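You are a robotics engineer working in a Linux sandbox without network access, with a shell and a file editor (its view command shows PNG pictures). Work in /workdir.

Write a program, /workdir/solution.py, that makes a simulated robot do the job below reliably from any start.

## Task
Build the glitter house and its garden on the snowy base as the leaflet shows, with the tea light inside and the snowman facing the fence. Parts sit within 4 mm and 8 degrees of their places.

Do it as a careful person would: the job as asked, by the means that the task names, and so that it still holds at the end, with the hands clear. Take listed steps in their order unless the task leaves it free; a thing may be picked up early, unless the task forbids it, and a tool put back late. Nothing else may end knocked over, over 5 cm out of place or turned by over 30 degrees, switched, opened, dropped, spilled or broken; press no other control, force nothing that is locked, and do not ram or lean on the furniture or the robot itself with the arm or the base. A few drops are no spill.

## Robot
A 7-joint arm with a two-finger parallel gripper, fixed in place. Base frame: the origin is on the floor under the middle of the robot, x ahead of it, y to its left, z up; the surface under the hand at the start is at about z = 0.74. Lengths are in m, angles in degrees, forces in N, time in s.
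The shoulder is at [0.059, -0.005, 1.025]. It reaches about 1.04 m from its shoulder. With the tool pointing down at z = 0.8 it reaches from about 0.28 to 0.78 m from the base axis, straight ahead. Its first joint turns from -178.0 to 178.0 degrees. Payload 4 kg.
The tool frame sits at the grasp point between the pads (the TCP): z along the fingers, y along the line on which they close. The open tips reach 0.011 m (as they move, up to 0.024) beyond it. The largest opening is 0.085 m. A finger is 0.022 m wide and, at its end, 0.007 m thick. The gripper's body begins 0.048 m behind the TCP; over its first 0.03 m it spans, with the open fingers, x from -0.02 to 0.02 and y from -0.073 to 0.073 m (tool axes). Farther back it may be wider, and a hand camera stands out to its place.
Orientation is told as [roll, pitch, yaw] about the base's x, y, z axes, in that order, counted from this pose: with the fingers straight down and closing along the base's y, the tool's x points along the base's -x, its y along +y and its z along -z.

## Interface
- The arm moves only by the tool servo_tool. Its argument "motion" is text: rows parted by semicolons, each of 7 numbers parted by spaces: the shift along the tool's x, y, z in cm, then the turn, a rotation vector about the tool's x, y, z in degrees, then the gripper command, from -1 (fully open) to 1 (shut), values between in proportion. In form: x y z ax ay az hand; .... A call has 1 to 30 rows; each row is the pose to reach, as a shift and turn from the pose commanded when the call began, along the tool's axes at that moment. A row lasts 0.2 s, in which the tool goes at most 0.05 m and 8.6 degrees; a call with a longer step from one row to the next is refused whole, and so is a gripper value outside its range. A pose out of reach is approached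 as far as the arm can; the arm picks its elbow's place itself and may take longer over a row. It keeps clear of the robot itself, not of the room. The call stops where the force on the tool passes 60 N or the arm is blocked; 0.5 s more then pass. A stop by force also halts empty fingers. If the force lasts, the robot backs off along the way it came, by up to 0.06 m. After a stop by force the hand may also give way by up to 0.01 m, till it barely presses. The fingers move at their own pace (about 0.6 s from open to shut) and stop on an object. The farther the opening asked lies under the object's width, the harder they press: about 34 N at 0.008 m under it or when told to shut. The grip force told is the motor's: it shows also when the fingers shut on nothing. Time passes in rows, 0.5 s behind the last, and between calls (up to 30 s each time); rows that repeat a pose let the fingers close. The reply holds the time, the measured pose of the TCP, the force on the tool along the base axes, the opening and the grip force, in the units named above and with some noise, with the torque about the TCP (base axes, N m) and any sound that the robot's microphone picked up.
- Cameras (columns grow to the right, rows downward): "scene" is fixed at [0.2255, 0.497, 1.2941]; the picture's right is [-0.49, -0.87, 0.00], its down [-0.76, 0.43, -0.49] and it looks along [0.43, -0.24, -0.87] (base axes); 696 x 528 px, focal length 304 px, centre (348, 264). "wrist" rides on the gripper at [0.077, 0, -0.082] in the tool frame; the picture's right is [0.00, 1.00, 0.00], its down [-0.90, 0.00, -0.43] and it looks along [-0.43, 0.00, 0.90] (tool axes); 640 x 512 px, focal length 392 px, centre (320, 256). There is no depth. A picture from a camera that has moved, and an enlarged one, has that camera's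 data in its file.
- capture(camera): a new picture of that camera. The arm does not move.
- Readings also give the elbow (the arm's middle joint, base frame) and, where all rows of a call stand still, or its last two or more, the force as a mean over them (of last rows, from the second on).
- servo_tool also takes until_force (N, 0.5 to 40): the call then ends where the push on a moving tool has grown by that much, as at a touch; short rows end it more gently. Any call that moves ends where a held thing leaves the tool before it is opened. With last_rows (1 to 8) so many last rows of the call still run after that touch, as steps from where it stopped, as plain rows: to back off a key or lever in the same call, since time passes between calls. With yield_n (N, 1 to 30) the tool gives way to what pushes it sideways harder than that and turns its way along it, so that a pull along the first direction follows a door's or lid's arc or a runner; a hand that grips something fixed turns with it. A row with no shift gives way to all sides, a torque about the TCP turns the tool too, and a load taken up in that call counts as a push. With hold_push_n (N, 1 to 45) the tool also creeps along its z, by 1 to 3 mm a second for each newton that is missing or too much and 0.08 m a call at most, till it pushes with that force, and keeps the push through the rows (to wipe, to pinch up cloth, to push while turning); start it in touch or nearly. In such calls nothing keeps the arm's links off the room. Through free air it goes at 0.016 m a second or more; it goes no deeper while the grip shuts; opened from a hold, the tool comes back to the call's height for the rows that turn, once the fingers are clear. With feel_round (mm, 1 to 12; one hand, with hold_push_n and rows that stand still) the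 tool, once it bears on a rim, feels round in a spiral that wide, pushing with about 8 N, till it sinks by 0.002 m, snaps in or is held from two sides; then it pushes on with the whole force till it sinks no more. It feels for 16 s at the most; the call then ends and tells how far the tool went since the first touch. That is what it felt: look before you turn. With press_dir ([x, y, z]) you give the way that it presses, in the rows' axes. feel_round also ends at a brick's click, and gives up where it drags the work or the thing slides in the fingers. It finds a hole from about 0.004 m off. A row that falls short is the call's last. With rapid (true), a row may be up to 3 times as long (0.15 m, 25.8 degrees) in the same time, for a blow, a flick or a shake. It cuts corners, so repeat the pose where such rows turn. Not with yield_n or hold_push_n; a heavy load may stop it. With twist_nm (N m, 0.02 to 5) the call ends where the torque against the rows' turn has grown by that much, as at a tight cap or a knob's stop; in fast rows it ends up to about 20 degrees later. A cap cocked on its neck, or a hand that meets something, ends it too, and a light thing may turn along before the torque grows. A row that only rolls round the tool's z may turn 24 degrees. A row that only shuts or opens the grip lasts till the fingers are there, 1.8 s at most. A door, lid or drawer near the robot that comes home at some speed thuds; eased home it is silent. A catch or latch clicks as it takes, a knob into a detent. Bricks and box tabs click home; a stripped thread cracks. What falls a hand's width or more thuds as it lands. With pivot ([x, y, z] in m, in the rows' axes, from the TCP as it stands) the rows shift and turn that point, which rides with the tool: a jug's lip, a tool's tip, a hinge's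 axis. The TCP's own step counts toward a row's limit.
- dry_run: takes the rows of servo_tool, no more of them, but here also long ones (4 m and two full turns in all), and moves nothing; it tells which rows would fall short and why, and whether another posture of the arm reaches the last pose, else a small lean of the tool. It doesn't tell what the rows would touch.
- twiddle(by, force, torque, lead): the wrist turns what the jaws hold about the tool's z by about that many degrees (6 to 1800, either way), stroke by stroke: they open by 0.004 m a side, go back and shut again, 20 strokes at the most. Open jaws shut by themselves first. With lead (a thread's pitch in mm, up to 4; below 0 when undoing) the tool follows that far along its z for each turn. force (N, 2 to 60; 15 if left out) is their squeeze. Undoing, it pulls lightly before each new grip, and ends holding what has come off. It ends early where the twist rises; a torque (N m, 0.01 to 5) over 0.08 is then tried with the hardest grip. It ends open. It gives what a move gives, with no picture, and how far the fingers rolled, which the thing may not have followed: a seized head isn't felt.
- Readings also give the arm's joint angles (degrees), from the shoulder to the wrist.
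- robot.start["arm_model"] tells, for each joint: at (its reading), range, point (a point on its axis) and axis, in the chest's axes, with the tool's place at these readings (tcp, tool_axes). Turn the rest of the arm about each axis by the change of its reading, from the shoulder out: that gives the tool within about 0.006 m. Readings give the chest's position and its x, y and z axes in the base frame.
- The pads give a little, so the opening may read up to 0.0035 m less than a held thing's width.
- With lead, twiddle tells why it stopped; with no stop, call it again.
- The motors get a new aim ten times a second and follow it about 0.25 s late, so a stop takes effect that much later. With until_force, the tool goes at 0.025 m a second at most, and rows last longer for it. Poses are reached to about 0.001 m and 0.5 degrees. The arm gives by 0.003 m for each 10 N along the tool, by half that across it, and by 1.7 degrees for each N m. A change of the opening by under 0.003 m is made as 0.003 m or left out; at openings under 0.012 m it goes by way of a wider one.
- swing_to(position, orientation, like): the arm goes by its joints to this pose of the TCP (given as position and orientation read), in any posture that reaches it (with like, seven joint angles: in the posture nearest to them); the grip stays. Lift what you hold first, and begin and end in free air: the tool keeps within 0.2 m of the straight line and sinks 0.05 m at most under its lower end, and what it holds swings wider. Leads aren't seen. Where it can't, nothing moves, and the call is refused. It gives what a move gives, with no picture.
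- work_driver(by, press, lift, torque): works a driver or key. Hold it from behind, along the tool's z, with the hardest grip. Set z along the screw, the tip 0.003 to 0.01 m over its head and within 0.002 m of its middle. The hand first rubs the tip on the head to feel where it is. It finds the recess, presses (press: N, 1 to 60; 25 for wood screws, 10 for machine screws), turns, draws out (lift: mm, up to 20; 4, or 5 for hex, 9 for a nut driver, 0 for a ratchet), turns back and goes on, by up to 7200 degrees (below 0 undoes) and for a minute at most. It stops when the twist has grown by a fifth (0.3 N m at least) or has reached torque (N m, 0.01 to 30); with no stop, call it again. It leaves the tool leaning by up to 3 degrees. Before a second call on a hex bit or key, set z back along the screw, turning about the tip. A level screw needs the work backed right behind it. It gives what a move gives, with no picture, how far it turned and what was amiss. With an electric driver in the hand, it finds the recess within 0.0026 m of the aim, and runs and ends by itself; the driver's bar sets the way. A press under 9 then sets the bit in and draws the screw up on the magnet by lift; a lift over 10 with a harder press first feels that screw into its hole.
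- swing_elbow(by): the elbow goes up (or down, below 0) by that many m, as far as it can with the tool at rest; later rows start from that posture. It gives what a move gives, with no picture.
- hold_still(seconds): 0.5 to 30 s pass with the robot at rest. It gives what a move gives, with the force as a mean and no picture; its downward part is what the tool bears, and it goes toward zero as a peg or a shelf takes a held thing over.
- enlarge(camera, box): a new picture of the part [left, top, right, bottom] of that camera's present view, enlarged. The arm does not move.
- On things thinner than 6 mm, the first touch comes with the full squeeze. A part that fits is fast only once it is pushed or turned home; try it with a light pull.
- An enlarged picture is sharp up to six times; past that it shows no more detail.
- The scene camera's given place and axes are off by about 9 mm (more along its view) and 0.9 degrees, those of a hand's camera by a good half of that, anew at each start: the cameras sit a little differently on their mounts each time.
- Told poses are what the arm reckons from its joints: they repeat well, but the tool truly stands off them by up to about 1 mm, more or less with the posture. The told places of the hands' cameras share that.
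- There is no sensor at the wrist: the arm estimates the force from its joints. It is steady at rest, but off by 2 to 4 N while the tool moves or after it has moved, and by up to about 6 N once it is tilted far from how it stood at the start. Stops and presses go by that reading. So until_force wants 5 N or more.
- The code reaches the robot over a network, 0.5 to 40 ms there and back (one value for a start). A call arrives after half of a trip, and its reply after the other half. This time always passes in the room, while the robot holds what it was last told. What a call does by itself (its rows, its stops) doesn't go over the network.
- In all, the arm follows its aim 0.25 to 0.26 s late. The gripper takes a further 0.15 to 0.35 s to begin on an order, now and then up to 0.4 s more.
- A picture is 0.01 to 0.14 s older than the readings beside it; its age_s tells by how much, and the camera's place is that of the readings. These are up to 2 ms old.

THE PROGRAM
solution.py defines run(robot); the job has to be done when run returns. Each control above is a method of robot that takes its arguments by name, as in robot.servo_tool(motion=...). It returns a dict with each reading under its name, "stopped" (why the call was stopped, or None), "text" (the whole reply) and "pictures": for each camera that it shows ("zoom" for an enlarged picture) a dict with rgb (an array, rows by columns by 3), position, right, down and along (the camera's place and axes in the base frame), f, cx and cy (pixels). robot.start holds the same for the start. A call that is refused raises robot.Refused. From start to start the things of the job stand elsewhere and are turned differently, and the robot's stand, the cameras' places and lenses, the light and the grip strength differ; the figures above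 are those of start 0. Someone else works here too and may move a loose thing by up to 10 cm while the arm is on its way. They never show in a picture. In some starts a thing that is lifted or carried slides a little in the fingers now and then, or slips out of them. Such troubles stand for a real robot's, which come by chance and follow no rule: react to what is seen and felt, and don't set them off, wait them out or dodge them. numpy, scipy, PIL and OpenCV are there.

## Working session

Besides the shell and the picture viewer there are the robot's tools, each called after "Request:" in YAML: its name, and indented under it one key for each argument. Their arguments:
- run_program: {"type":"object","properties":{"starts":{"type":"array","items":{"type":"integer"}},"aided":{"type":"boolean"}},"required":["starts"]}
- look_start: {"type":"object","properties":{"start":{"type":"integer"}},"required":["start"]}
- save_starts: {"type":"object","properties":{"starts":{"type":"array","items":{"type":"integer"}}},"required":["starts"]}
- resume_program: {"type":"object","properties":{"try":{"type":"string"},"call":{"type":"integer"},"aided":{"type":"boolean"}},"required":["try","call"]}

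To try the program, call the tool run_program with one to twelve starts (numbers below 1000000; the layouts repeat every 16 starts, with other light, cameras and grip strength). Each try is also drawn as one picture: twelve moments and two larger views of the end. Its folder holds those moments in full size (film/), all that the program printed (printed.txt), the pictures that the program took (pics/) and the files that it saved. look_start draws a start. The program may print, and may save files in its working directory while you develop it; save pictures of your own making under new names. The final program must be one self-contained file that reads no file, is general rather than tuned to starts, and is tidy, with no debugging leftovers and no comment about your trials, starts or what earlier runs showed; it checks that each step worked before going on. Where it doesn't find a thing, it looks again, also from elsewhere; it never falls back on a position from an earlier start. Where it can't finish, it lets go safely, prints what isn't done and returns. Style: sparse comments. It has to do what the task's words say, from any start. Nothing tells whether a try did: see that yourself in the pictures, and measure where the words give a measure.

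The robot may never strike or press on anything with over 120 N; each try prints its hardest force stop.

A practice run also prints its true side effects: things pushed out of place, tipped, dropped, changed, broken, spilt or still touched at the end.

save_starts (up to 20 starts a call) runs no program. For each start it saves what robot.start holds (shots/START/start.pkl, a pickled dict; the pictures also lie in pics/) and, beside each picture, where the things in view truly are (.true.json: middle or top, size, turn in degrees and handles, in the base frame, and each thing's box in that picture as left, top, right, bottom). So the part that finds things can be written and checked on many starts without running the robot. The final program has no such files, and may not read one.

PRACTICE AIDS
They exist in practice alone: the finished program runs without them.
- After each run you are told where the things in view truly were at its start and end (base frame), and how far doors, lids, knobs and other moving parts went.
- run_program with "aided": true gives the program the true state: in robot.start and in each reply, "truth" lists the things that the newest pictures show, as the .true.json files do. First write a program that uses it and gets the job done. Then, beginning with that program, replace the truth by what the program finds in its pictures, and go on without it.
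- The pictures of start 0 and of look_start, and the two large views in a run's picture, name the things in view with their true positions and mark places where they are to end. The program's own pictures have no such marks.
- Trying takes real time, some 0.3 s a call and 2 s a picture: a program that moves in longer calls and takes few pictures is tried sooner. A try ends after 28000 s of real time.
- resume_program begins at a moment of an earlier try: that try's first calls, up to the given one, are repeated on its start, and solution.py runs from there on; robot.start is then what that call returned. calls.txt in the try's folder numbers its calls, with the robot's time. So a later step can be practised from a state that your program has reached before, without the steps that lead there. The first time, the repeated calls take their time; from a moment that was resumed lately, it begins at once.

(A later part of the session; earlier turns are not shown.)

```bash
cd /workdir && cat src/g_job.py
```

```text
# ---------------------------------------------------------------- the job

# Where to try a part that does not go in: mm along the pads, and degrees about the vertical.
TRIES = [(0, 0), (0, 0), (3, 0), (-3, 0)]
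SNOWMAN_TRIES = [(0, 0), (0, 5), (0, -5), (0, 10), (0, -10)]
SOFT_SQUEEZE = 3.4 * MM  # how far under a tree's width the fingers close


class Builder:
    def __init__(self, robot):
        self.robot, self.arm, self.camera = robot, Arm(robot), Camera()
        self.bench = self.planner = self.load = None
        self.hold, self.tried = None, np.eye(4)
        self.failures = (Setback, robot.Refused, ValueError)

    # ---- looking

    def look(self):
        picture = self.robot.capture(camera='wrist')['pictures']['wrist']
        return View(picture, self.camera, self.arm.pose, self.arm.opening)

    def look_high(self, place):
        """A picture from high above the table, where nothing stands in the way."""
        tool = view_pose(place, self.arm.bearing(place) - 15, 10, 0.42)
        self.arm.follow([self.arm.within_reach(p) for p in self.arm.line_to(tool, 0.04)])
        return self.look()

    def look_at(self, place, turned, distance, pitch=10):
        """A picture of a place, with the hand turned so far against the arm's plane."""
        self.travel(self.arm.within_reach(view_pose(place, self.arm.bearing(place) + turned, pitch, distance)))
        return self.look()

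    def look_round(self, place, distance):
        return [self.look_at(place, turned, distance) for turned in (-270, -150, -30)]

    def arc(self, radius, turns):
        """Places on the table, so far from the robot and so many degrees round from the base."""
        centre, bearing = np.r_[self.arm.shoulder[:2], self.bench.level], self.arm.bearing(self.bench.base.middle)
        return [centre + turn(Z, bearing + by) @ X * radius for by in turns]

    def sweep(self, radius):
        views = []
        for place in self.arc(radius, (45, 20, -5, -30, -55, -75)):
            with suppress(Setback):
                views.append(self.look_at(place, -15, 0.42))
        return views

    def find_base(self):
        """Finds the base in the room camera's picture, or else by sweeping the hand camera round."""
        arm, level = self.arm, TABLE_GUESS
        scene = View(self.robot.start['pictures']['scene'], Camera())
        hints = [frame[:3, 3] for frame, likely in spot_base(scene, level, (0.2, 0), 0.8) if likely > 0.55]
        hints += [np.r_[arm.shoulder[:2], level] + turn(Z, by) @ X * 0.56 for by in (45, 20, -5, -30, -55, -80, 70, 95)]
        for place in hints:
            try:
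                arm.swing(arm.within_reach(view_pose(place, arm.bearing(place) - 25, 12, 0.38)))
            except self.robot.Refused:
                continue
            view = self.look()
            frame, likely = spot_base(view, level, place, 0.2)[0]
            if likely > 0.45:
                frame, share = fit_base([view], frame, (9, 7, 5, 4, 3), calibrate=True)
                if share > 0.4:
                    return frame, view
        raise Setback('the base was not found')

    def calibrate(self, views, reaches):
        self.bench.base.local, share = fit_base(views, self.bench.base.pose, reaches, calibrate=True)
        for view in views:
            view.refresh()
        return share

    def survey(self):
        frame, view = self.find_base()
        bench = self.bench = Bench(frame)
        self.planner = Planner(self.arm, bench)
        views = [view] + [self.look_high(place) for place in self.arc(0.58, (30, 10, -12, -34, -54))]
        balance(views)
        self.calibrate(views, (9, 7, 5, 4, 3, 2))
        bench.map_top(views)
        bench.find_leaflet(views)
        bench.map_clutter(views)
        middle = bench.base.pose[:3, 3] + BOARD * Z
        views += [self.look_at(middle, turned, distance, pitch)
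                  for turned, distance, pitch in ((-190, 0.27, 18), (-100, 0.24, 8), (-20, 0.24, -12))]
        if self.calibrate(views, (5, 4, 3, 2, 2)) < 0.5:
            raise Setback('the hand camera could not be calibrated on the base')
        for radius in (0.72, 0.42, None):
            if bench.rack is None:
                bench.track_rack(views)
            places = bench.places()
            for part in sorted(bench.lost, key=lambda part: (-part.shape.radius, part.name)):
                if not part.shape.panel:
                    bench.find(part, views, places, least=0.28, kinds=2)
            if not bench.lost or radius is None:
                break
            views += self.sweep(radius)
            bench.map_top(views)
        bench.map_clutter(views)

    def recheck_base(self, views, guess=None):
        """Refits the base; says whether it is about where it was, or where it is guessed to be."""
        bench, before = self.bench, self.bench.base.pose
        for reaches in ((4, 3, 2, 2), (10, 7, 5, 4, 3, 2)):
            bench.base.put(before if guess is None else guess)
            frame, share = fit_base(views, bench.base.pose, reaches, bench.things([bench.base]))
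            if share > 0.45:
                bench.base.put(frame)
                return True
        bench.base.put(before)
        return False

    def refind(self, holder):
        """Finds the base or the rack after it has been moved, and what it may have shoved aside."""
        bench, views, found = self.bench, [], False
        place = holder.middle
        for turned in (-270, -150, -30):
            views.append(self.look_at(place, turned, 0.42))
            if not found and holder is bench.base:
                guesses = spot_base(views[-1], bench.level, place, 0.25)
                found = any(self.recheck_base(views[-1:], guess) for guess, _ in guesses)
        if not (bench.track_rack(views) if holder is bench.rack else found):
            raise Setback(f'the {holder.name} was not found again')
        if norm(holder.middle - place) > 0.01:
            bench.track_rack(views)
            bench.track_parts(views)

    def sightings(self, part):
        """Looks closely at each place where a part may be: first near where it was, then all over the table."""
        bench = self.bench
        for around in [None] if part.local is None else [np.r_[part.middle[:2], bench.level], None]:
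            bench.lost.add(part)
            if around is None:
                views = self.sweep(0.7) + self.sweep(0.45)
            else:
                views = self.look_round(around, 0.3)
            if part.shape.panel:
                bench.track_rack(views)
            places = bench.places(step=5 * MM) if around is None else bench.places(around, 0.16)
            for _ in range(2):
                if not (bench.find(part, views, places, 0.45, kinds=3) or bench.find(part, views, places, 0.04)):
                    break
                place = part.middle
                close = self.look_round(place, 0.19)
                yield bench.find(part, close, bench.places(place, 0.035), least=0.25), close + views
                bench.lost.add(part)
                places = places[norm((places - place)[:, :2]) > 0.04]

    def search(self, part):
        """Finds a part that is not where it was, and any that it has knocked aside; returns how well it matches."""
        bench, best, unseen = self.bench, (0, None, None), part.local is None
        self.withdraw()
        self.arm.asked = WIDEST
        for likely, views in self.sightings(part):
            if likely > best[0]:
                best = likely, part.pose, views
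            if likely > 0.52:
                break
        likely, frame, views = best
        if frame is None:
            raise Setback('it was not found')
        bench.enter(part, frame)
        bench.track_parts(views)
        if unseen:
            bench.map_clutter(views)
        return likely

    def recheck(self, thing, view, least=Bench.GOOD):
        """Refits a thing, and what holds it; says whether it is about where it was."""
        bench = self.bench
        if thing is bench.base:
            return self.recheck_base([view])
        if thing is bench.rack:
            return bench.find_rack([view])
        if thing.holder is not None:
            self.recheck(thing.holder, view)
            return any(bench.confirm(thing, [view], play, 0.7 * least)
                       for play in ((0.7, 0.7, 0, 0, 0, 0.7), (2, 2, 0, 3, 3, 0.7)))
        return bench.confirm(thing, [view], (4, 4, 0, 0, 0, 6) if thing.tilt < 1 else (3, 3, 0, 0, 0, 4), least)

    # ---- moving

    def points(self):
        """Points on the hand, as it is and as it is asked to be, and on its load."""
        hand = np.vstack([hand_cloud(size) for size in {round(self.arm.opening / MM), round(self.arm.asked / MM)}])
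        return hand if self.load is None else np.vstack([hand, apply(self.load.local, self.load.shape.cloud)])

    def clear_of(self, tool, relief, way=Z):
        """The pose moved up this way as far as needed to be well clear of everything."""
        for _ in range(3):
            tool = shifted(tool, max(relief.rise(apply(tool, self.points())) + MM, 0) * way / way[2])
        return tool

    def go(self, poses, **options):
        """Follows poses; a stop is a setback unless it was asked for, and so is losing the load."""
        arm, part = self.arm, self.load
        stopped = arm.follow(poses, **options)
        if part is not None and ('left the tool' in (stopped or '') or not arm.holding):
            arm.fingers(max(arm.opening - SOFT_SQUEEZE, 0) if part.shape.soft else arm.asked)
            if not arm.holding:
                part.put(part.pose)
                self.bench.lost.add(part)
                self.load = None
                raise Setback('it slipped out of the fingers')
        if stopped and not options:
            raise Setback(stopped)
        return stopped

    def travel(self, goal, way=Z, over=None):
        """Goes to a pose, or to above it where it is not well clear."""
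        arm, relief = self.arm, self.bench.relief([self.load], over)
        route = self.planner.route(self.clear_of(goal, relief, way), self.points(), relief)
        self.go(route)
        arm.raise_elbow()
        if gap(arm.pose, route[-1])[0] > 8 * MM or gap(arm.pose, route[-1])[1] > 8:
            raise Setback('the arm fell short of a pose')

    def feel(self, goal, step=6 * MM, force=8):
        """Moves slowly to a pose; says whether something stopped the hand short of it."""
        arm = self.arm
        poses = [arm.within_reach(p, 0.008) for p in arm.line(arm.pose, goal, step)]
        return bool(self.go(poses, until_force=force)) and gap(arm.pose, goal)[0] > 1.5 * MM

    def lift(self, by):
        self.go(self.arm.line(self.arm.pose, shifted(self.arm.pose, by * Z), 4 * MM))

    def settle(self, goal):
        """Takes out what a longer move has left over."""
        goal = self.arm.within_reach(goal, 0.008)
        for least in (0.3, 0.7):
            distance, degrees = gap(self.arm.pose, goal)
            if distance < least * MM and degrees < least or self.feel(goal):
                break

    def withdraw(self):
        """Takes the empty hand up and out from among the things."""
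        arm = self.arm
        goal = self.clear_of(arm.pose, self.bench.relief([self.load]), way_out(arm.pose))
        self.go([arm.within_reach(p, 0.008) for p in arm.line(arm.pose, goal, 0.012)])

    def untwist(self):
        """Brings the arm back to its usual posture, high over the table."""
        arm = self.arm
        if arm.twisted:
            self.withdraw()
            self.go([arm.within_reach(p) for p in arm.line(arm.pose, shifted(arm.pose, 0.2 * Z), 0.02)])
            bearing = arm.bearing(arm.pose[:3, 3])
            arm.swing(tool_pose(arm.shoulder + turn(Z, bearing) @ X * 0.4, bearing - 120))

    # ---- picking

    def approach(self, part, shunned, aside):
        """Brings the open hand over the part and makes sure of its pose.

        Returns the hold, the spots to go to, and how well the part must match between the fingers.
        """
        bench, least = self.bench, Bench.GOOD
        for _ in range(5):
            if part in bench.lost:
                least = min(least, self.search(part)) * 0.6
                if bench.seated(part):
                    return None
            plan = self.planner.plan(part, shunned, aside)
            if plan is None:
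                neighbour = None if aside else self.planner.hindrance(part)
                if neighbour is None:
                    bench.lost.add(part)
                    raise Setback('the hand has no room or reach to take it')
                self.move(neighbour, aside=True)
                continue
            hold, spots = plan
            before, self.arm.asked = part.pose, hold.opening
            self.tried = before @ hold.tool
            self.travel(self.tried, way_out(self.tried), over=part.holder)
            view = self.look()
            if not self.recheck(part, view, least):
                bench.lost.add(part)
                continue
            if part.name == 'snowman' and part.tilt < 30:
                self.find_face(part, [view])
            distance, degrees = gap(before, part.pose)
            if distance < 4 * MM and degrees < 7 and gap(self.arm.pose, view.hand[0].pose)[0] < MM:
                return hold, spots, least / 2
        raise Setback('it does not stay put')

    def find_face(self, snowman, views):
        for turned in (-90, -210, -330, None):
            before = snowman.pose
            if turn_to_nose(snowman, views):
                self.bench.confirm(snowman, views, (1, 1, 0, 0, 0, 5), 0.2)
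                if gap(before, snowman.pose)[1] < 7:
                    snowman.put(before, snowman.holder)
                return
            if turned is not None:
                views.append(self.look_at(snowman.middle, turned, 0.2, 18))
        raise Setback('its nose was not seen')

    def close_on(self, part, hold):
        """Closes the fingers: hard on rigid parts, and on the soft trees just enough for a steady grip."""
        arm, width = self.arm, hold.grip.width
        if not part.shape.soft:
            arm.fingers(max(width - 5 * MM, 0))
            return arm.holding and arm.squeeze > 3 and arm.opening < width + 2.5 * MM
        for _ in range(3):
            arm.fingers(width - SOFT_SQUEEZE)
            if arm.opening > arm.asked + 2.2 * MM:
                return True
            width = arm.opening
            arm.fingers(hold.opening)
        return False

    def reach_under(self, tool, hold):
        """Lowers the open finger tips beside a lying panel to what it lies on; returns the pose that grips it."""
        arm = self.arm
        if not self.feel(shifted(tool, -7 * MM * way_out(tool)), MM, 5):
            return tool
        growth = (tip_reach(hold.opening) - tip_reach(hold.grip.width)) * tool[2, 2]  # shut fingers are longer
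        self.lift(max(growth - 0.8 * MM, 0))
        return shifted(tool, (arm.pose[2, 3] - tool[2, 3]) * Z)

    def pick(self, part, hold, least):
        arm, tool = self.arm, part.pose @ hold.tool
        way = way_out(tool)
        self.settle(shifted(tool, way / way[2] * (arm.pose[2, 3] - tool[2, 3])))
        if self.feel(tool):
            raise Setback('the fingers met something on the way down')
        if not self.bench.confirm(part, [self.look()], (2, 2, 0, 0, 0, 1), least):
            raise Setback('it is not between the fingers')
        tool = part.pose @ hold.tool
        self.settle(tool)
        if part.shape.panel and hold.grip.width > 5 * MM and abs(part.pose[2, 1]) > 0.75:
            tool = self.reach_under(tool, hold)
        if not self.close_on(part, hold):
            raise Setback('the fingers did not get hold of it')
        along = apply(inverse(arm.pose), tool[:3, 3]) * (1, 0, 1)
        part.holder, part.local = arm, pose(along) @ inverse(hold.tool)
        self.load, self.hold = part, hold
        self.lift(max(self.bench.level + BOARD - part.cloud[:, 2].min(), 0) + 5 * MM)
        self.draw_out()

    def draw_out(self):
        """Draws the load sideways from under what overhangs it."""
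        arm, relief = self.arm, self.bench.relief([self.load])
        hand, cloud = apply(arm.pose, hand_cloud(round(arm.opening / MM))), self.load.cloud
        if min(relief.rises(cloud)) < 0.01:
            return
        for by in np.insert(np.vstack([circle(radius * MM, 16) for radius in range(6, 60, 6)]), 2, 0, axis=1):
            if min(relief.rises(cloud + by)) < 0 and all(min(relief.rises(hand + s * by)) < 0 for s in (0.3, 0.6, 1)):
                self.feel(shifted(arm.pose, by + 2 * MM * unit(by)))
                return

    # ---- placing

    def measure_load(self, view, doubt):
        """Finds how far the part has slid down in the fingers and, in doubt, whether it has swung."""
        part, y = self.load, self.arm.pose[:3, 1]
        others, across = self.bench.things([part]), unit(np.cross(y, Z))
        pads = apply(self.arm.pose, apply(inverse(self.hold.tool), self.hold.grip.centre))
        about, start = pose(pads, np.c_[across, y, np.cross(across, y)]), part.pose
        roll = 2 if part.name == 'snowman' else 0.4

        def trial(down, swung, play):
            part.put(shifted(about, -down * Z) @ pose(rot=turn(Y, swung)) @ inverse(about) @ start, self.arm)
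            share = fit(part, [view], others, play, (7, 4, 3, 2, 1.5), about)
            return share * (share > 0.3 and not self.bench.buried(part)), part.pose

        if part.shape.panel and self.hold.grip.width < 5 * MM:  # edge-on, neither shows
            slides, doubt = [trial(0, 0, (0.3, 0.3, 0.3, roll, 0.4, roll))], False
        else:
            slides = [trial(down * MM, 0, (0.3 + doubt, 0.3, 3, roll, 0.4 + 2 * doubt, roll)) for down in (0, 8, 16)]
        swings = [trial(down * MM, swung, (1, 0.3, 3, roll, 4, roll))
                  for down in (0, 8) for swung in (0, -12, 12, -30, 30, -55, 55) if doubt]
        shares, frames = map(np.array, zip(*slides, *swings))
        areas = explained(part.shape, frames, view, others)
        tolls = np.r_[0, [1] * (len(slides) - 1), [3] * len(swings)] * (0.02 * abs(areas[0]) + 10)
        best = np.where(shares >= np.clip(shares[0], 0.3, 0.55), areas - tolls, -np.inf).argmax()
        part.put(frames[best] if shares[best] else start, self.arm)

    def look_down(self, spot, doubt=False):
        """Measures the load; says whether the spot is still where it was."""
        view = self.look()
        self.measure_load(view, doubt)
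        return spot.holder is None or self.recheck(spot.holder, view)

    def over(self, spot, height, aside=0, yaw=0):
        """The tool pose that has the load so high over a spot."""
        middle = apply(spot.pose, self.load.shape.middle * Z)
        return spin(yaw, middle + height * Z + aside) @ shifted(spot.pose, -middle) @ inverse(self.load.local)

    def bring(self, spots, doubt):
        """Carries the load to just over the best of the spots; returns that spot."""
        arm, part, bench, sure = self.arm, self.load, self.bench, False
        for _ in range(5):
            spot = self.planner.best_spot(inverse(part.local), self.hold, spots, bench.relief([part]))[1]
            if spot is None and gap(inverse(part.local), self.hold.tool)[1] > 8:
                raise Setback('it has swung in the fingers')
            spot = spot or spots[0]
            side = bench.base.pose[:3, :3] @ spot.side
            before = self.over(spot, DEPTH + 0.012, side)
            self.travel(before, over=spot.holder)
            if self.look_down(spot, doubt) or sure:
                distance, degrees = gap(before, self.over(spot, DEPTH + 0.012, side))
                if distance > 0.012 or degrees > 8:
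                    continue
                height = arm.pose[2, 3] - self.over(spot, 0)[2, 3]
                if height < DEPTH + 0.022:
                    return spot
                self.settle(self.over(spot, height, side))
                if self.feel(self.over(spot, DEPTH + 0.008, side)):
                    self.lift(0.008)
                if self.look_down(spot) or sure:
                    return spot
            before = spot.pose
            self.refind(spot.holder)
            sure = gap(before, spot.pose)[0] < 3 * MM
        raise Setback('its place does not stay put')

    def press_down(self, start, spot):
        """Lowers the load until it bears, however far it may have slid in the fingers."""
        lowest = min(self.over(spot, 0)[2, 3], (spot.pose @ self.hold.tool)[2, 3]) - MM
        self.feel(shifted(start, (lowest - start[2, 3]) * Z), 1.5 * MM, 6 if self.load.shape.soft else 8)

    def wiggle(self):
        """Presses the load lightly and moves it round a little, to free it from the rim of a socket."""
        foot = self.load.pose[:3, 3]
        start, around = shifted(self.arm.pose, -foot), np.vstack([circle(1.4 * MM, 6)] * 2 + [(0, 0)])
        self.go([spin(2 * np.sin(k * np.pi / 2), foot + (*at, -1.5 * MM)) @ start for k, at in enumerate(around)])

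    def feel_round(self):
        down = -Z @ self.arm.pose[:3, :3]
        self.go([self.arm.pose] * 2, hold_push_n=9, feel_round=3, press_dir=down.tolist())

    def sound(self, spot):
        """Touches a panel down beside its slot, to feel how far it has slid in the fingers."""
        relief = self.bench.relief([self.load])
        height = self.arm.pose[2, 3] - self.over(spot, 0)[2, 3]
        aside = min((spot.pose[:3, 1] * side * 7 * MM for side in (-1, 1)),
                    key=lambda by: relief.crowding(apply(self.over(spot, DEPTH + 2 * MM, by), self.points())))
        self.settle(self.over(spot, height, aside))
        if self.feel(self.over(spot, 0, aside), 1.5 * MM, 6):
            self.load.put(shifted(self.load.pose, (spot.pose[2, 3] + DEPTH - self.load.pose[2, 3]) * Z), self.arm)
        self.lift(0.012)

    def put_in(self, spots, doubt=False):
        """Takes the load to the best of the spots and works it in by feel; returns that spot."""
        arm, part = self.arm, self.load
        for count, (along, yaw) in enumerate(SNOWMAN_TRIES if part.name == 'snowman' else TRIES):
            spot = self.bring(spots, doubt or count > 1)
            aside = unit(np.cross(arm.pose[:3, 1], Z)) * along * MM
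            start = self.over(spot, DEPTH + 3 * MM, aside, yaw)
            self.settle(start)
            for remedy in (self.wiggle, self.feel_round, None):
                self.press_down(start, spot)
                in_place = self.look_down(spot)
                height = arm.pose[2, 3] - self.over(spot, 0)[2, 3]
                if height < 4.5 * MM:
                    return spot
                if remedy is None or spot.holder is None or height > DEPTH + (3 if in_place else -1) * MM:
                    break
                remedy()
                start = arm.pose
            self.lift(DEPTH + 5 * MM)
            if part.shape.panel and spot.holder is not None and in_place:
                self.sound(spot)
        raise Setback('it does not go in')

    def let_go(self, spot=None):
        part, self.load = self.load, None
        part.put(part.pose)
        self.arm.fingers(self.hold.opening - 3 * MM)
        if spot is not None:
            part.put(spot.pose, spot.holder)
        self.withdraw()
        if spot is None:
            self.bench.lost.add(part)

    def check(self, part):
        """Looks from two sides at how a part has come to sit."""
        bench, views = self.bench, [self.look()]
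        winding = self.arm.winding(self.arm.pose)
        views.append(self.look_at(part.middle, winding + (60 if winding < -180 else -60), 0.19, 0))
        if not (self.recheck_base(views) or self.recheck_base(views[-1:])):
            self.refind(bench.base)
            views = self.look_round(part.middle, 0.19)
        seen = bench.confirm(part, views, (1.5, 1.5, 4, 3, 3, 3), 0.3)
        bench.lodge(part)
        if not (seen and bench.seated(part)):
            bench.lost.add(part)

    def move(self, part, shunned=(), aside=False):
        """Takes a part to its seat, or to where it can be gripped better, or aside."""
        self.untwist()
        choice = self.approach(part, shunned, aside)
        if choice is not None:
            (hold, spots, least), fallen = choice, part.tilt > 10
            self.pick(part, hold, least)
            self.let_go(self.put_in(spots, doubt=fallen))
            if self.bench.seated(part):
                self.check(part)

    def put_down(self):
        """Frees the hand after a setback: the load is stood up somewhere, or else laid down as it is held."""
        arm, part = self.arm, self.load
        if part is None:
            return arm.fingers(max(arm.opening + 8 * MM, arm.asked))
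        relief = self.bench.relief([part])
        stands = [spot for spot in self.planner.stands(part, relief) if spot not in self.bench.seats[part]]
        stand = self.planner.best_spot(inverse(part.local), self.hold, stands, relief)[1]
        if stand is not None:
            with suppress(*self.failures):
                self.let_go(self.put_in([stand]))
        if self.load is None:
            return None
        for place, _ in self.planner.clearings(part, relief, 1):
            self.travel(shifted(arm.pose, place - part.middle))
        self.feel(shifted(arm.pose, (self.bench.level - part.cloud[:, 2].min() - 2 * MM) * Z), 3 * MM, 6)
        return self.let_go()

    def inspect(self):
        """Looks the work over; a part that is amiss is looked for, so that it can be set right."""
        bench = self.bench
        self.arm.asked = WIDEST
        views = self.look_round(bench.base.middle, 0.28)
        if not self.recheck_base(views):
            self.refind(bench.base)
        for part in bench.amiss(views):
            self.search(part)

    def undone(self):
        return [part for part in self.bench.parts if not self.bench.seated(part)]

    def build(self):
        self.survey()
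        shunned, tries = defaultdict(list), Counter()
        while self.undone():
            part = self.undone()[0]
            tries[part] += 1
            if tries[part] > 8:
                raise Setback(f'the {part.name} could not be put in place')
            try:
                self.move(part, shunned[part])
                if not self.undone() or tries[part] > 1 and self.bench.seated(part):
                    self.inspect()
            except self.failures as failure:
                print(f'{part.name}: {failure}')
                shunned[part].append(self.tried)
                with suppress(*self.failures):
                    self.put_down()

    def stand_back(self):
        if self.load is not None:
            self.let_go()
        self.withdraw()
        self.travel(shifted(self.arm.pose, 0.06 * Z))


def run(robot):
    builder = Builder(robot)
    try:
        builder.build()
    except Exception as failure:
        print(f'Stopped: {failure}')
    if builder.bench is None:
        print('Nothing is built.')
        return
    with suppress(*builder.failures):
        builder.stand_back()
    undone = [part.name for part in builder.undone()]
    print('Not in place: ' + ', '.join(undone) if undone else 'The house and its garden are built.')
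```

```bash
cd /workdir && cat src/e_bench.py src/f_plan.py
```

```text
# ---------------------------------------------------------------- what stands where

class Relief:
    """The heights over the table in 1 mm cells, widened by each of several margins."""
    MARGINS = (1.5, 4, 8, 14)
    SIZE = 1300

    def __init__(self, bench, things, floor):
        self.corner = bench.corner
        boards, others = np.zeros((self.SIZE,) * 2, np.float32), np.maximum(bench.clutter, np.float32(floor))
        for thing in things:
            flat = thing.name in ('base', 'rack')
            for piece in thing.shape.pieces[:1] if flat else thing.shape.pieces:
                self.draw(boards if flat else others, piece, thing.pose)
        self.maps, done = [], 0
        for margin in self.MARGINS:
            for k in range(done, int(margin)):
                kernel = cv2.getStructuringElement(cv2.MORPH_CROSS if k % 2 else cv2.MORPH_RECT, (3, 3))
                boards, others = cv2.dilate(boards, kernel), cv2.dilate(others, kernel)
            done = int(margin)
            self.maps.append(np.maximum(np.maximum(boards, 0) + 0.4 * MM, (others + margin * MM) * (others > 0)))

    def cells(self, points):
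        return np.clip(((points[:, :2] - self.corner[:2]) / MM).astype(int), 0, self.SIZE - 1)

    def draw(self, heights, piece, frame):
        cells = self.cells(apply(frame, piece.corners))
        patch = tuple(slice(a, b + 1) for a, b in zip(cells.min(0), cells.max(0)))
        normals = piece.planes[:, :3] @ frame[:3, :3].T + 1e-9 * Z
        offsets = piece.planes[:, 3] + normals @ (self.corner - frame[:3, 3])
        z = -((np.mgrid[patch].transpose(1, 2, 0) + 0.5) * MM @ normals[:, :2].T + offsets) / normals[:, 2]
        top, bottom = z[..., normals[:, 2] > 0].min(2), z[..., normals[:, 2] < 0].max(2)
        heights[patch] = np.maximum(heights[patch], np.where(top > bottom, top, 0))

    def rises(self, points):
        """How far the points must go up to be clear by each of the margins, the widest first."""
        cells = self.cells(points) @ (self.SIZE, 1)
        return ((heights.take(cells) - points[:, 2]).max() + self.corner[2] for heights in self.maps[::-1])

    def rise(self, points):
        return next(self.rises(points))

    def crowding(self, points):
        """A cost that grows as the points come nearer to things."""
        return next((cost for cost, rise in zip((0, 0.4, 1.5, 5), self.rises(points)) if rise <= 0), np.inf)


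class Bench:
    """The table and all that is known to stand on it."""
    GOOD = 0.42  # least product of fitting borders and fitting colours

    def __init__(self, base):
        self.base, self.rack, self.leaflet = Thing('base', BASE, base), None, None
        self.parts = [Thing(name, SHAPES[name], None) for name, _, _ in STEPS]
        self.lost = set(self.parts)
        self.seats = {part: [Spot(twin, self.base, side=side) for twin in part.shape.twins(seat_of(name, socket))]
                      for part, (name, socket, side) in zip(self.parts, STEPS)}
        self.corner = base[:3, 3] - Relief.SIZE * MM / 2 * (X + Y)
        self.clutter = np.zeros((Relief.SIZE,) * 2, np.float32)
        self.top = None

    @property
    def level(self):
        return self.base.pose[2, 3]

    def things(self, but=()):
        known = [self.base, self.rack, self.leaflet] + [part for part in self.parts if part not in self.lost]
        return [thing for thing in known if thing is not None and thing not in but]

    def relief(self, but=(), over=None):
        """With `over`, all is taken to be as high as what stands on that thing, for it may have been moved."""
        self.corner[2] = self.level
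        tops = [thing.cloud[:, 2].max() for thing in self.things(but) if thing.holder is over is not None]
        return Relief(self, self.things(but), max(tops, default=self.level) - self.level)

    def buried(self, thing):
        """Whether a thing would reach into the table, or into a board beside its sockets."""
        points = apply(inverse(self.base.pose), thing.cloud)
        top = [piece.contains(np.c_[points[:, :2], np.full(len(points), BOARD - MM / 2)]) for piece in BASE.pieces]
        floor = top[0] * (BOARD - DEPTH * np.any(top[2:], axis=0))
        if self.rack is not None and thing.name != 'rack':
            in_rack = RACK.pieces[0].contains(apply(inverse(self.rack.pose), thing.cloud))
            floor += in_rack * (BOARD - DEPTH * thing.shape.panel)
        return np.mean(points[:, 2] < floor - 4 * MM) > 0.04

    def places(self, around=None, half=0.65, step=4 * MM, beyond=0.0):
        """Points on the table top, or on the base or rack where these cover it."""
        points = grid(self.base.pose[:2, 3] if around is None else around, half, step)
        points = points[(points @ self.top[:, :2].T + self.top[:, 2]).max(1) < beyond]
        points = np.c_[points, np.full(len(points), self.level)]
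        for thing in filter(None, (self.base, self.rack)):
            over = abs(apply(inverse(thing.pose), points))[:, :2] < thing.shape.corners.max(0)[:2]
            points[over.all(1), 2] = self.level + BOARD
        return points

    def map_top(self, views):
        """Outlines the table by its green."""
        points = grid(self.base.pose[:2, 3], 0.65, 5 * MM)
        points, side = np.c_[points, np.full(len(points), self.level)], round(len(points) ** 0.5)
        green = np.max([colour_at(view, 'table', view.project(points)) for view in views], axis=0)
        green = ndimage.binary_opening(green.reshape(side, side) > 0.6, iterations=3).ravel()
        self.top = ConvexHull(np.vstack([points[green], self.base.cloud])[:, :2]).equations

    def map_clutter(self, views):
        """Marks the room that no picture shows to be free, where unknown things stand."""
        masks = []
        for view in views:
            strange = (likeness(view.tints, 'table') < 0.1) * view.without(self.things(), 4)
            strange = cv2.morphologyEx(strange.astype(np.float32), cv2.MORPH_OPEN, np.ones((3, 3)))
            masks.append(np.dstack([strange, (1 - strange) * view.without([], 6)]))
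        places = self.places(step=3 * MM, beyond=-8 * MM)
        cells = np.clip(((places - self.corner)[:, :2] / MM).astype(int), 0, Relief.SIZE - 1)
        self.clutter[:] = 0
        for height in np.arange(5, 120, 10) * MM:
            strange, free = sum(sample(mask, view.project(places + height * Z)) for view, mask in zip(views, masks)).T
            filled = (strange > 0.9) & (free < 0.1)
            places, cells = places[filled], cells[filled]
            self.clutter[tuple(cells.T)] = height + 5 * MM
        self.clutter = cv2.erode(cv2.dilate(self.clutter, np.ones((15, 15))), np.ones((13, 13)))

    def match(self, thing, views, play, reaches=(5, 3, 2, 1.5), but=()):
        others = self.things(but)
        play = np.multiply(play, (1, 1, 1, 1, 1, thing.shape.folds < 24 or thing.tilt > 20))
        return fit(thing, views, others, play, reaches) * agreement(thing, views, others)

    def confirm(self, thing, views, play, least=GOOD):
        """Corrects a thing's pose if it is seen about where it was."""
        before = thing.local
        seen = self.match(thing, views, play) >= least
        if not seen:
            thing.local = before
        return seen

    def best(self, thing, views, guesses, play, reaches, but=()):
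        """The best match that comes of any guess, and its pose."""
        best, frame = 0, None
        for guess in guesses:
            trial = Thing(thing.name, thing.shape, guess)
            likely = self.match(trial, views, play, reaches, but=[thing, *but])
            if likely > best and not self.buried(trial):
                best, frame = likely, trial.pose
            if best > 0.75:
                break
        return best, frame

    def masks(self, views, but, boards=()):
        """For each view: what is not covered by known things, and where the colours of these boards show."""
        return [(view.without(self.things([*but, *boards]), 1),
                 {colour: 1 - view.without([board], 2) for board in filter(None, boards)
                  for colour in (PALE if board is self.base else ['wood'])}) for view in views]

    def find_leaflet(self, views):
        """Finds the leaflet that leans back behind the base; without it, it counts as clutter."""
        page = LEAFLET.skin[LEAFLET.normals[:, 2] > 0.5][::12]
        maps = [cv2.blur((likeness(view.tints, 'paper') - likeness(view.tints, 'table') - 0.15) * view.free, (9, 9))
                for view in views]

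        def cover(rot, places):
            points = places[:, None] + page @ rot.T
            return sum(sample(image, view.project(points)).sum(1) for view, image in zip(views, maps))

        middle = self.base.pose[:3, 3]
        places, guesses = np.insert(grid(middle, 0.36, 0.018), 2, self.level, axis=1), []
        for yaw in np.degrees(np.arctan2(-middle[0], middle[1])) + np.arange(-60, 61, 4):
            scores = cover(turn(Z, yaw), places)
            guesses.append((scores.max(), spin(yaw, places[scores.argmax()])))
        trials = [Thing('leaflet', LEAFLET, guess) for _, guess in sorted(guesses, key=lambda pair: -pair[0])[:3]]
        trials = [trial for trial in trials if fit(trial, views, [], (30, 30, 0, 0, 0, 5), (30, 14, 8, 5, 3)) > 0.3]
        self.leaflet = max(trials, key=lambda trial: cover(trial.pose[:3, :3], trial.pose[None, :3, 3]), default=None)

    def racked(self):
        return [part for part in self.parts if part.holder is self.rack is not None and part not in self.lost]

    def find_rack(self, views, places=None):
        """Finds the rack together with its panels: among `places`, or else where it was."""
        if self.rack is None:
            load = list(zip(RACKED, RACK_SLOTS))
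        else:
            load = [(part.name, part.local) for part in self.racked()]
        shape = Shape(RACK.pieces + [Piece(piece.colour, apply(slot, piece.corners) / MM)
                                     for name, slot in load for piece in SHAPES[name].pieces], spacing=5)
        but = [self.rack] + self.racked()
        if places is None:
            guesses, reaches = [self.rack.pose], (5, 3, 2)
        else:
            masks = self.masks(views, but)
            places = np.c_[places[:, :2], np.full(len(places), self.level)]
            guesses, reaches = hunt(shape, views, masks, places, resting(shape, UPRIGHT), 4, 2), (10, 6, 4, 3)
        likely, frame = self.best(Thing('rack', shape, None), views, guesses, (8, 8, 0, 0, 0, 4), reaches, but)
        if likely < self.GOOD:
            return False
        if self.rack is None:
            self.rack = Thing('rack', RACK, frame)
            for name, slot in load[::-1]:
                for part in [part for part in self.parts if part.name == name and part in self.lost][:1]:
                    part.put(frame @ slot, self.rack)
                    self.lost.remove(part)
        self.rack.put(frame)
        return True

    def track_rack(self, views):
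        if self.rack is None:
            return self.find_rack(views, self.places(step=0.01))
        return self.find_rack(views) or self.find_rack(views, self.places(self.rack.middle, 0.15, 0.01))

    def sockets(self, part):
        """A part's seats and, for a panel, the other empty slots of the rack and the base."""
        slots = []
        if part.shape.panel:
            slots = [(slot, self.rack, 2) for slot in RACK_SLOTS if self.rack]
            slots += [(self.seats[other][0].local, self.base, 3) for other in self.parts if other.shape.panel]
        spots = [Spot(slot @ spin(yaw), holder, cost) for slot, holder, cost in slots for yaw in (0, 180)]
        taken = [other.pose[:3, 3] for other in self.things([part, self.base, self.rack])]
        return self.seats[part] + [spot for spot in spots if all(norm(spot.pose[:3, 3] - at) > 0.015 for at in taken)]

    def lodge(self, part):
        """Ties a part to the socket in which it stands, if any."""
        part.put(part.pose)
        for spot in self.sockets(part):
            if part.at(spot.pose):
                part.put(min(part.shape.twins(spot.pose), key=lambda twin: gap(twin, part.pose)[1]), spot.holder)
                break

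    def enter(self, part, frame):
        part.put(frame)
        self.lost.discard(part)
        self.lodge(part)

    def seated(self, part):
        distance, degrees = part.off(self.seats[part][0].pose) if part not in self.lost else (np.inf, np.inf)
        return part.holder is self.base and distance < MM and degrees < 1

    def guesses(self, part, views, places):
        """Poses to try, with the play of their fit: in a socket, standing, lying, and leaning on something."""
        shape, others = part.shape, self.things([part])
        sockets = [spot.pose for spot in self.sockets(part)[::shape.folds if shape.folds == 24 else 1]]
        yield ([frame for frame in sockets if agreement(Thing('', shape, frame), views, others) > 0.4],
               (1, 1, 0.5, 1, 1, 1.5))
        masks = self.masks(views, [part], [self.base, self.rack])
        standing = [] if shape.panel else hunt(shape, views, masks, places, resting(shape, UPRIGHT), 14, 1)
        yield standing, (5, 5, 0, 0, 0, 10)
        yield hunt(shape, views, masks, places, resting(shape, shape.rests()), 5, 4), (5, 5, 0.2, 0.7, 0.7, 10)
        leaning = sorted(cocked(sockets[0]), key=lambda frame: -agreement(Thing('', shape, frame), views, others))[:2]
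        leaning += [] if part in self.lost else [part.pose]
        levels = np.arange(-6 * MM, shape.radius + 0.03, 6 * MM)
        places = (places[::2] + levels[:, None, None] * Z).reshape(-1, 3)
        yield leaning + hunt(shape, views, masks, places, tumbled(shape), 2, 10), (5, 5, 5, 12, 12, 12)

    def find(self, part, views, places, least, kinds=4):
        """Looks for a part among `places`, by so many kinds of guesses; returns how well it matches, or 0."""
        best, choice = 0, None
        for toll, (guesses, play) in zip((0, 0.02, 0.04, 0.1)[:kinds], self.guesses(part, views, places)):
            likely, frame = self.best(part, views, guesses, play, (8, 6, 4, 3, 2, 2))
            if likely * (1 - toll) > best:
                best, choice = likely * (1 - toll), frame
            if best > 0.75:
                break
        if best < least:
            return 0
        part.put(choice)
        if part.name == 'snowman':
            turn_to_nose(part, views)
        self.enter(part, part.pose)
        return best

    def moved(self, part, views):
        if showing(part, views, self.things())[1] < 100:
            return False
        trial = Thing(part.name, part.shape, part.pose)
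        return self.match(trial, views, (1.5, 1.5, 3, 3, 3, 3), but=[part]) < 0.18 or not trial.at(part.pose)

    def amiss(self, views):
        """The parts that the pictures show not to be where they were; those under the roof are left alone."""
        roof = [part.name for part in self.parts].index('roof')
        parts = self.parts[roof if self.seated(self.parts[roof]) else 0:]
        return [part for part in parts if part not in self.lost and self.moved(part, views)]

    def track_parts(self, views):
        for part in self.amiss(views):
            self.find(part, views, self.places(part.middle, 0.12), self.GOOD, kinds=3)


def turn_to_nose(snowman, views):
    """Turns the snowman's model so that its nose lies on orange; says whether the nose was seen."""
    nose = snowman.shape.pieces[-1].skin(0.7 * MM)[0]
    frames = [snowman.pose @ spin(yaw) for yaw in range(0, 360, 6)]
    scores = np.zeros(len(frames))
    for view in views:
        for k, frame in enumerate(frames):
            places = apply(frame, nose)
            seen = cast(view.eye, unit(places - view.eye), [Thing('', snowman.shape, frame)] + view.hand)[2] == 'carrot'
            red, green, blue = (sample(view.rgb, view.project(places[seen])) * view.camera.gain * (1.12, 1, 1.1)).T
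            scores[k] += np.clip(np.minimum((red - green) / 15, (green - blue) / 20), 0, 1).sum() / len(nose)
    if scores.max() > 0.15:
        snowman.put(frames[scores.argmax()], snowman.holder)
    return scores.max() > 0.15


# ---------------------------------------------------------------- choosing grips and ways

def lean_cost(tools):
    lean = np.degrees(np.arccos(np.clip(-tools[..., 2, 2], -1, 1)))
    return np.where(lean < 73, (lean / 25) ** 1.5, np.inf)


class Planner:
    def __init__(self, arm, bench):
        self.arm, self.bench = arm, bench

    def strain(self, tool, hold, relief):
        """The cost of having the hand at a pose: for its lean, reach, last joint and room."""
        arm = self.arm
        slack, inner = arm.slack(shifted(tool, 0.09 * Z)), norm((arm.wrist(tool) - arm.shoulder)[:2])
        roll, bend, winding = arm.posture(tool)
        if slack < 0.01 or inner < 0.22 or roll > 80 or not 18 < abs(bend) < 107:
            return np.inf
        cost = lean_cost(tool) + max(0.03 - slack, 0) * 40 + max(0.3 - inner, 0) * 20
        cost += max(abs(winding + 180) - 155, 0) / 40 + max(roll - 60, 0) / 30 + max(35 - bend, bend - 100, 0) / 20
        return cost + relief.crowding(hold.room(tool))

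    def best_spot(self, tool, hold, spots, relief):
        """The cost of the best spot for a part that has the tool at this pose in its frame, and that spot."""
        tools, best = np.array([spot.pose for spot in spots]).reshape(-1, 4, 4) @ tool, (np.inf, None)
        least = lean_cost(tools) + [spot.cost for spot in spots]
        for k in np.argsort(least):
            if least[k] >= best[0]:
                break
            cost = self.strain(tools[k], hold, relief) + spots[k].cost
            if cost < best[0]:
                best = (cost, spots[k])
        return best

    def grasp(self, shape, frame, spots, relief, shunned=(), placing=None):
        """The best way to take a shape from a pose to one of the spots: cost, hold, and the pose's twin for it."""
        starts, placing = [frame], {} if placing is None else placing
        if shape.folds == 24 and frame[2, 2] < 0.97:
            level = unit(np.cross(Z, frame[:3, 2]) + 1e-6 * Y)
            frame = pose(frame[:3, 3], np.c_[np.cross(level, frame[:3, 2]), level, frame[:3, 2]])
            starts = [frame @ spin(yaw) for yaw in range(-30, 31, 15)]
        elif shape.folds == 24:
            starts = shape.twins(frame)[:12]
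        ways = holds(shape)
        tools = np.array(starts)[:, None] @ np.array([hold.tool for hold in ways])
        slant = abs(tools[..., 2, 1])
        costs = [hold.cost for hold in ways] + np.where(slant < 0.75, 10 * slant, np.inf)
        for other in shunned:
            costs += 2 * ((tools[..., :3, :3] * other[:3, :3]).sum((-1, -2)) > 2.95)
        ends = np.array([spot.pose for spot in spots])[:, None] @ np.array([hold.tool for hold in ways])
        least = costs + lean_cost(tools) + lean_cost(ends).min(0)
        best = (np.inf, None, None)
        for j, k in zip(*np.unravel_index(np.argsort(least, None), least.shape)):
            if least[j, k] >= best[0]:
                break
            hold, cost = ways[k], costs[j, k] + self.strain(tools[j, k], ways[k], relief)
            if cost < best[0]:
                if hold not in placing:
                    placing[hold] = self.best_spot(hold.tool, hold, spots, relief)
                there, spot = placing[hold]
                if spot is not None:
                    winding = self.arm.winding(spot.pose @ hold.tool) - self.arm.winding(tools[j, k])
                    best = min(best, (cost + there + abs(winding) / 600, hold, starts[j]), key=lambda way: way[0])
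        return best

    def clearings(self, part, relief, count):
        """Free places on the table, handy for the arm and near the part, each with a cost."""
        room = np.vstack([circle(radius, 24) for radius in np.linspace(0, part.shape.radius, 6)])
        room = np.insert(room, 2, 2 * MM, axis=1)
        places = [place for place in self.bench.places(step=0.02, beyond=-0.06) if place[2] == self.bench.level]
        costs = np.array([abs(norm((place - self.arm.shoulder)[:2]) - 0.52) * 10 + norm(place - part.middle) * 3
                          + relief.crowding(place + room) + (relief.rise(place + room * (1.4, 1.4, 1)) > 0)
                          for place in places])
        for _ in range(count):
            best = costs.argmin()
            if costs[best] < np.inf:
                yield places[best], costs[best]
            costs[norm(places - places[best]) < 0.035] = np.inf

    def stands(self, part, relief):
        """Where a part can be stood up, to be gripped afresh."""
        if part.shape.panel:
            return [spot for spot in self.bench.sockets(part) if part.off(spot.pose)[0] > 3 * MM]
        return [Spot(spin(yaw, place), cost=cost) for place, cost in self.clearings(part, relief, 5)
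                for yaw in range(0, 360, 30)]

    def beds(self, part, relief):
        """Where and how a part can be laid down so that it can be stood up from there."""
        stands, placing, beds = self.stands(part, relief), {}, []
        for place, _ in self.clearings(part, relief, 3) if stands else ():
            for attitude in resting(part.shape, part.shape.rests())[::3]:
                frame = shifted(attitude, place)
                cost = self.grasp(part.shape, frame, stands, relief, placing=placing)[0]
                if cost < np.inf:
                    beds += [Spot(twin, cost=cost) for twin in part.shape.twins(frame)]
        return beds

    def destinations(self, part, relief):
        """Lists of spots for a part, the most wanted first."""
        if part.tilt < 30:
            yield self.bench.seats[part]
        yield self.stands(part, relief)
        if part.shape.folds > 1:
            yield self.bench.seats[part]
        yield self.beds(part, relief)
        as_it_lies = shifted(part.pose, -np.r_[part.middle[:2], part.cloud[:, 2].min()])
        yield [Spot(spin(yaw, place) @ as_it_lies, cost=cost) for place, cost in self.clearings(part, relief, 3)
               for yaw in range(0, 360, 45)]

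    def plan(self, part, shunned=(), aside=False, without=None):
        """The hold for a part's next move and the spots that it may go to, the best first; or None."""
        relief = self.bench.relief([part, without])
        for spots in filter(None, [self.stands(part, relief)] if aside else self.destinations(part, relief)):
            _, hold, start = self.grasp(part.shape, part.pose, spots, relief, shunned)
            if hold is not None:
                part.put(start, part.holder)
                best = self.best_spot(hold.tool, hold, spots, relief)[1]
                return hold, sorted(spots, key=lambda spot: spot is not best)
        return None

    def hindrance(self, part):
        """A neighbour that keeps the hand from a part and can be set aside for a while; or None."""
        distances = {other: norm(other.middle - part.middle) for other in self.bench.parts
                     if other is not part and other not in self.bench.lost}
        for other in sorted(distances, key=lambda other: (other.name == 'roof', distances[other])):
            if distances[other] < 0.11 and self.plan(other, aside=True) and self.plan(part, without=other):
                return other
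        return None

    def raise_clear(self, way, points, relief):
        """The least height at which a way keeps the points clear, and the way at that height."""
        height = min(way[0][2, 3], way[-1][2, 3])
        for _ in range(6):
            raised = [self.arm.within_reach(shifted(p, max(height - p[2, 3], 0) * Z), 0.008) for p in way]
            rises = [relief.rise(apply(p, points)) for p in raised]
            if max(rises) <= 0:
                return height, raised
            height = max(height, *(p[2, 3] + rise for p, rise in zip(raised, rises) if rise > 0)) + 3 * MM
        return np.inf, None

    def route(self, goal, points, relief):
        """Up, over and down to the goal as low as is clear, bending toward the robot if that is much lower."""
        arm = self.arm
        start, goal = arm.pose, arm.within_reach(goal, 0.008)
        straight = [start] + arm.line_to(goal, 0.02)
        inward = unit((arm.shoulder - straight[len(straight) // 2][:3, 3]) * (1, 1, 0))
        bulge, routes = np.sin(np.linspace(0, np.pi, len(straight))), []
        for bend in (0, 0.08, 0.16):
            bent = [shifted(p, inward * bend * b) for p, b in zip(straight, bulge)]
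            height, way = self.raise_clear(bent, points, relief)
            routes.append((height + 0.4 * bend, way))
            if height < self.bench.level + 0.2:
                break
        way = min(routes, key=lambda route: route[0])[1]
        if way is None:
            raise Setback('there is no clear way')
        return arm.line(start, way[0], 0.015) + way + way[-1:] + arm.line(way[-1], goal, 0.02)
```

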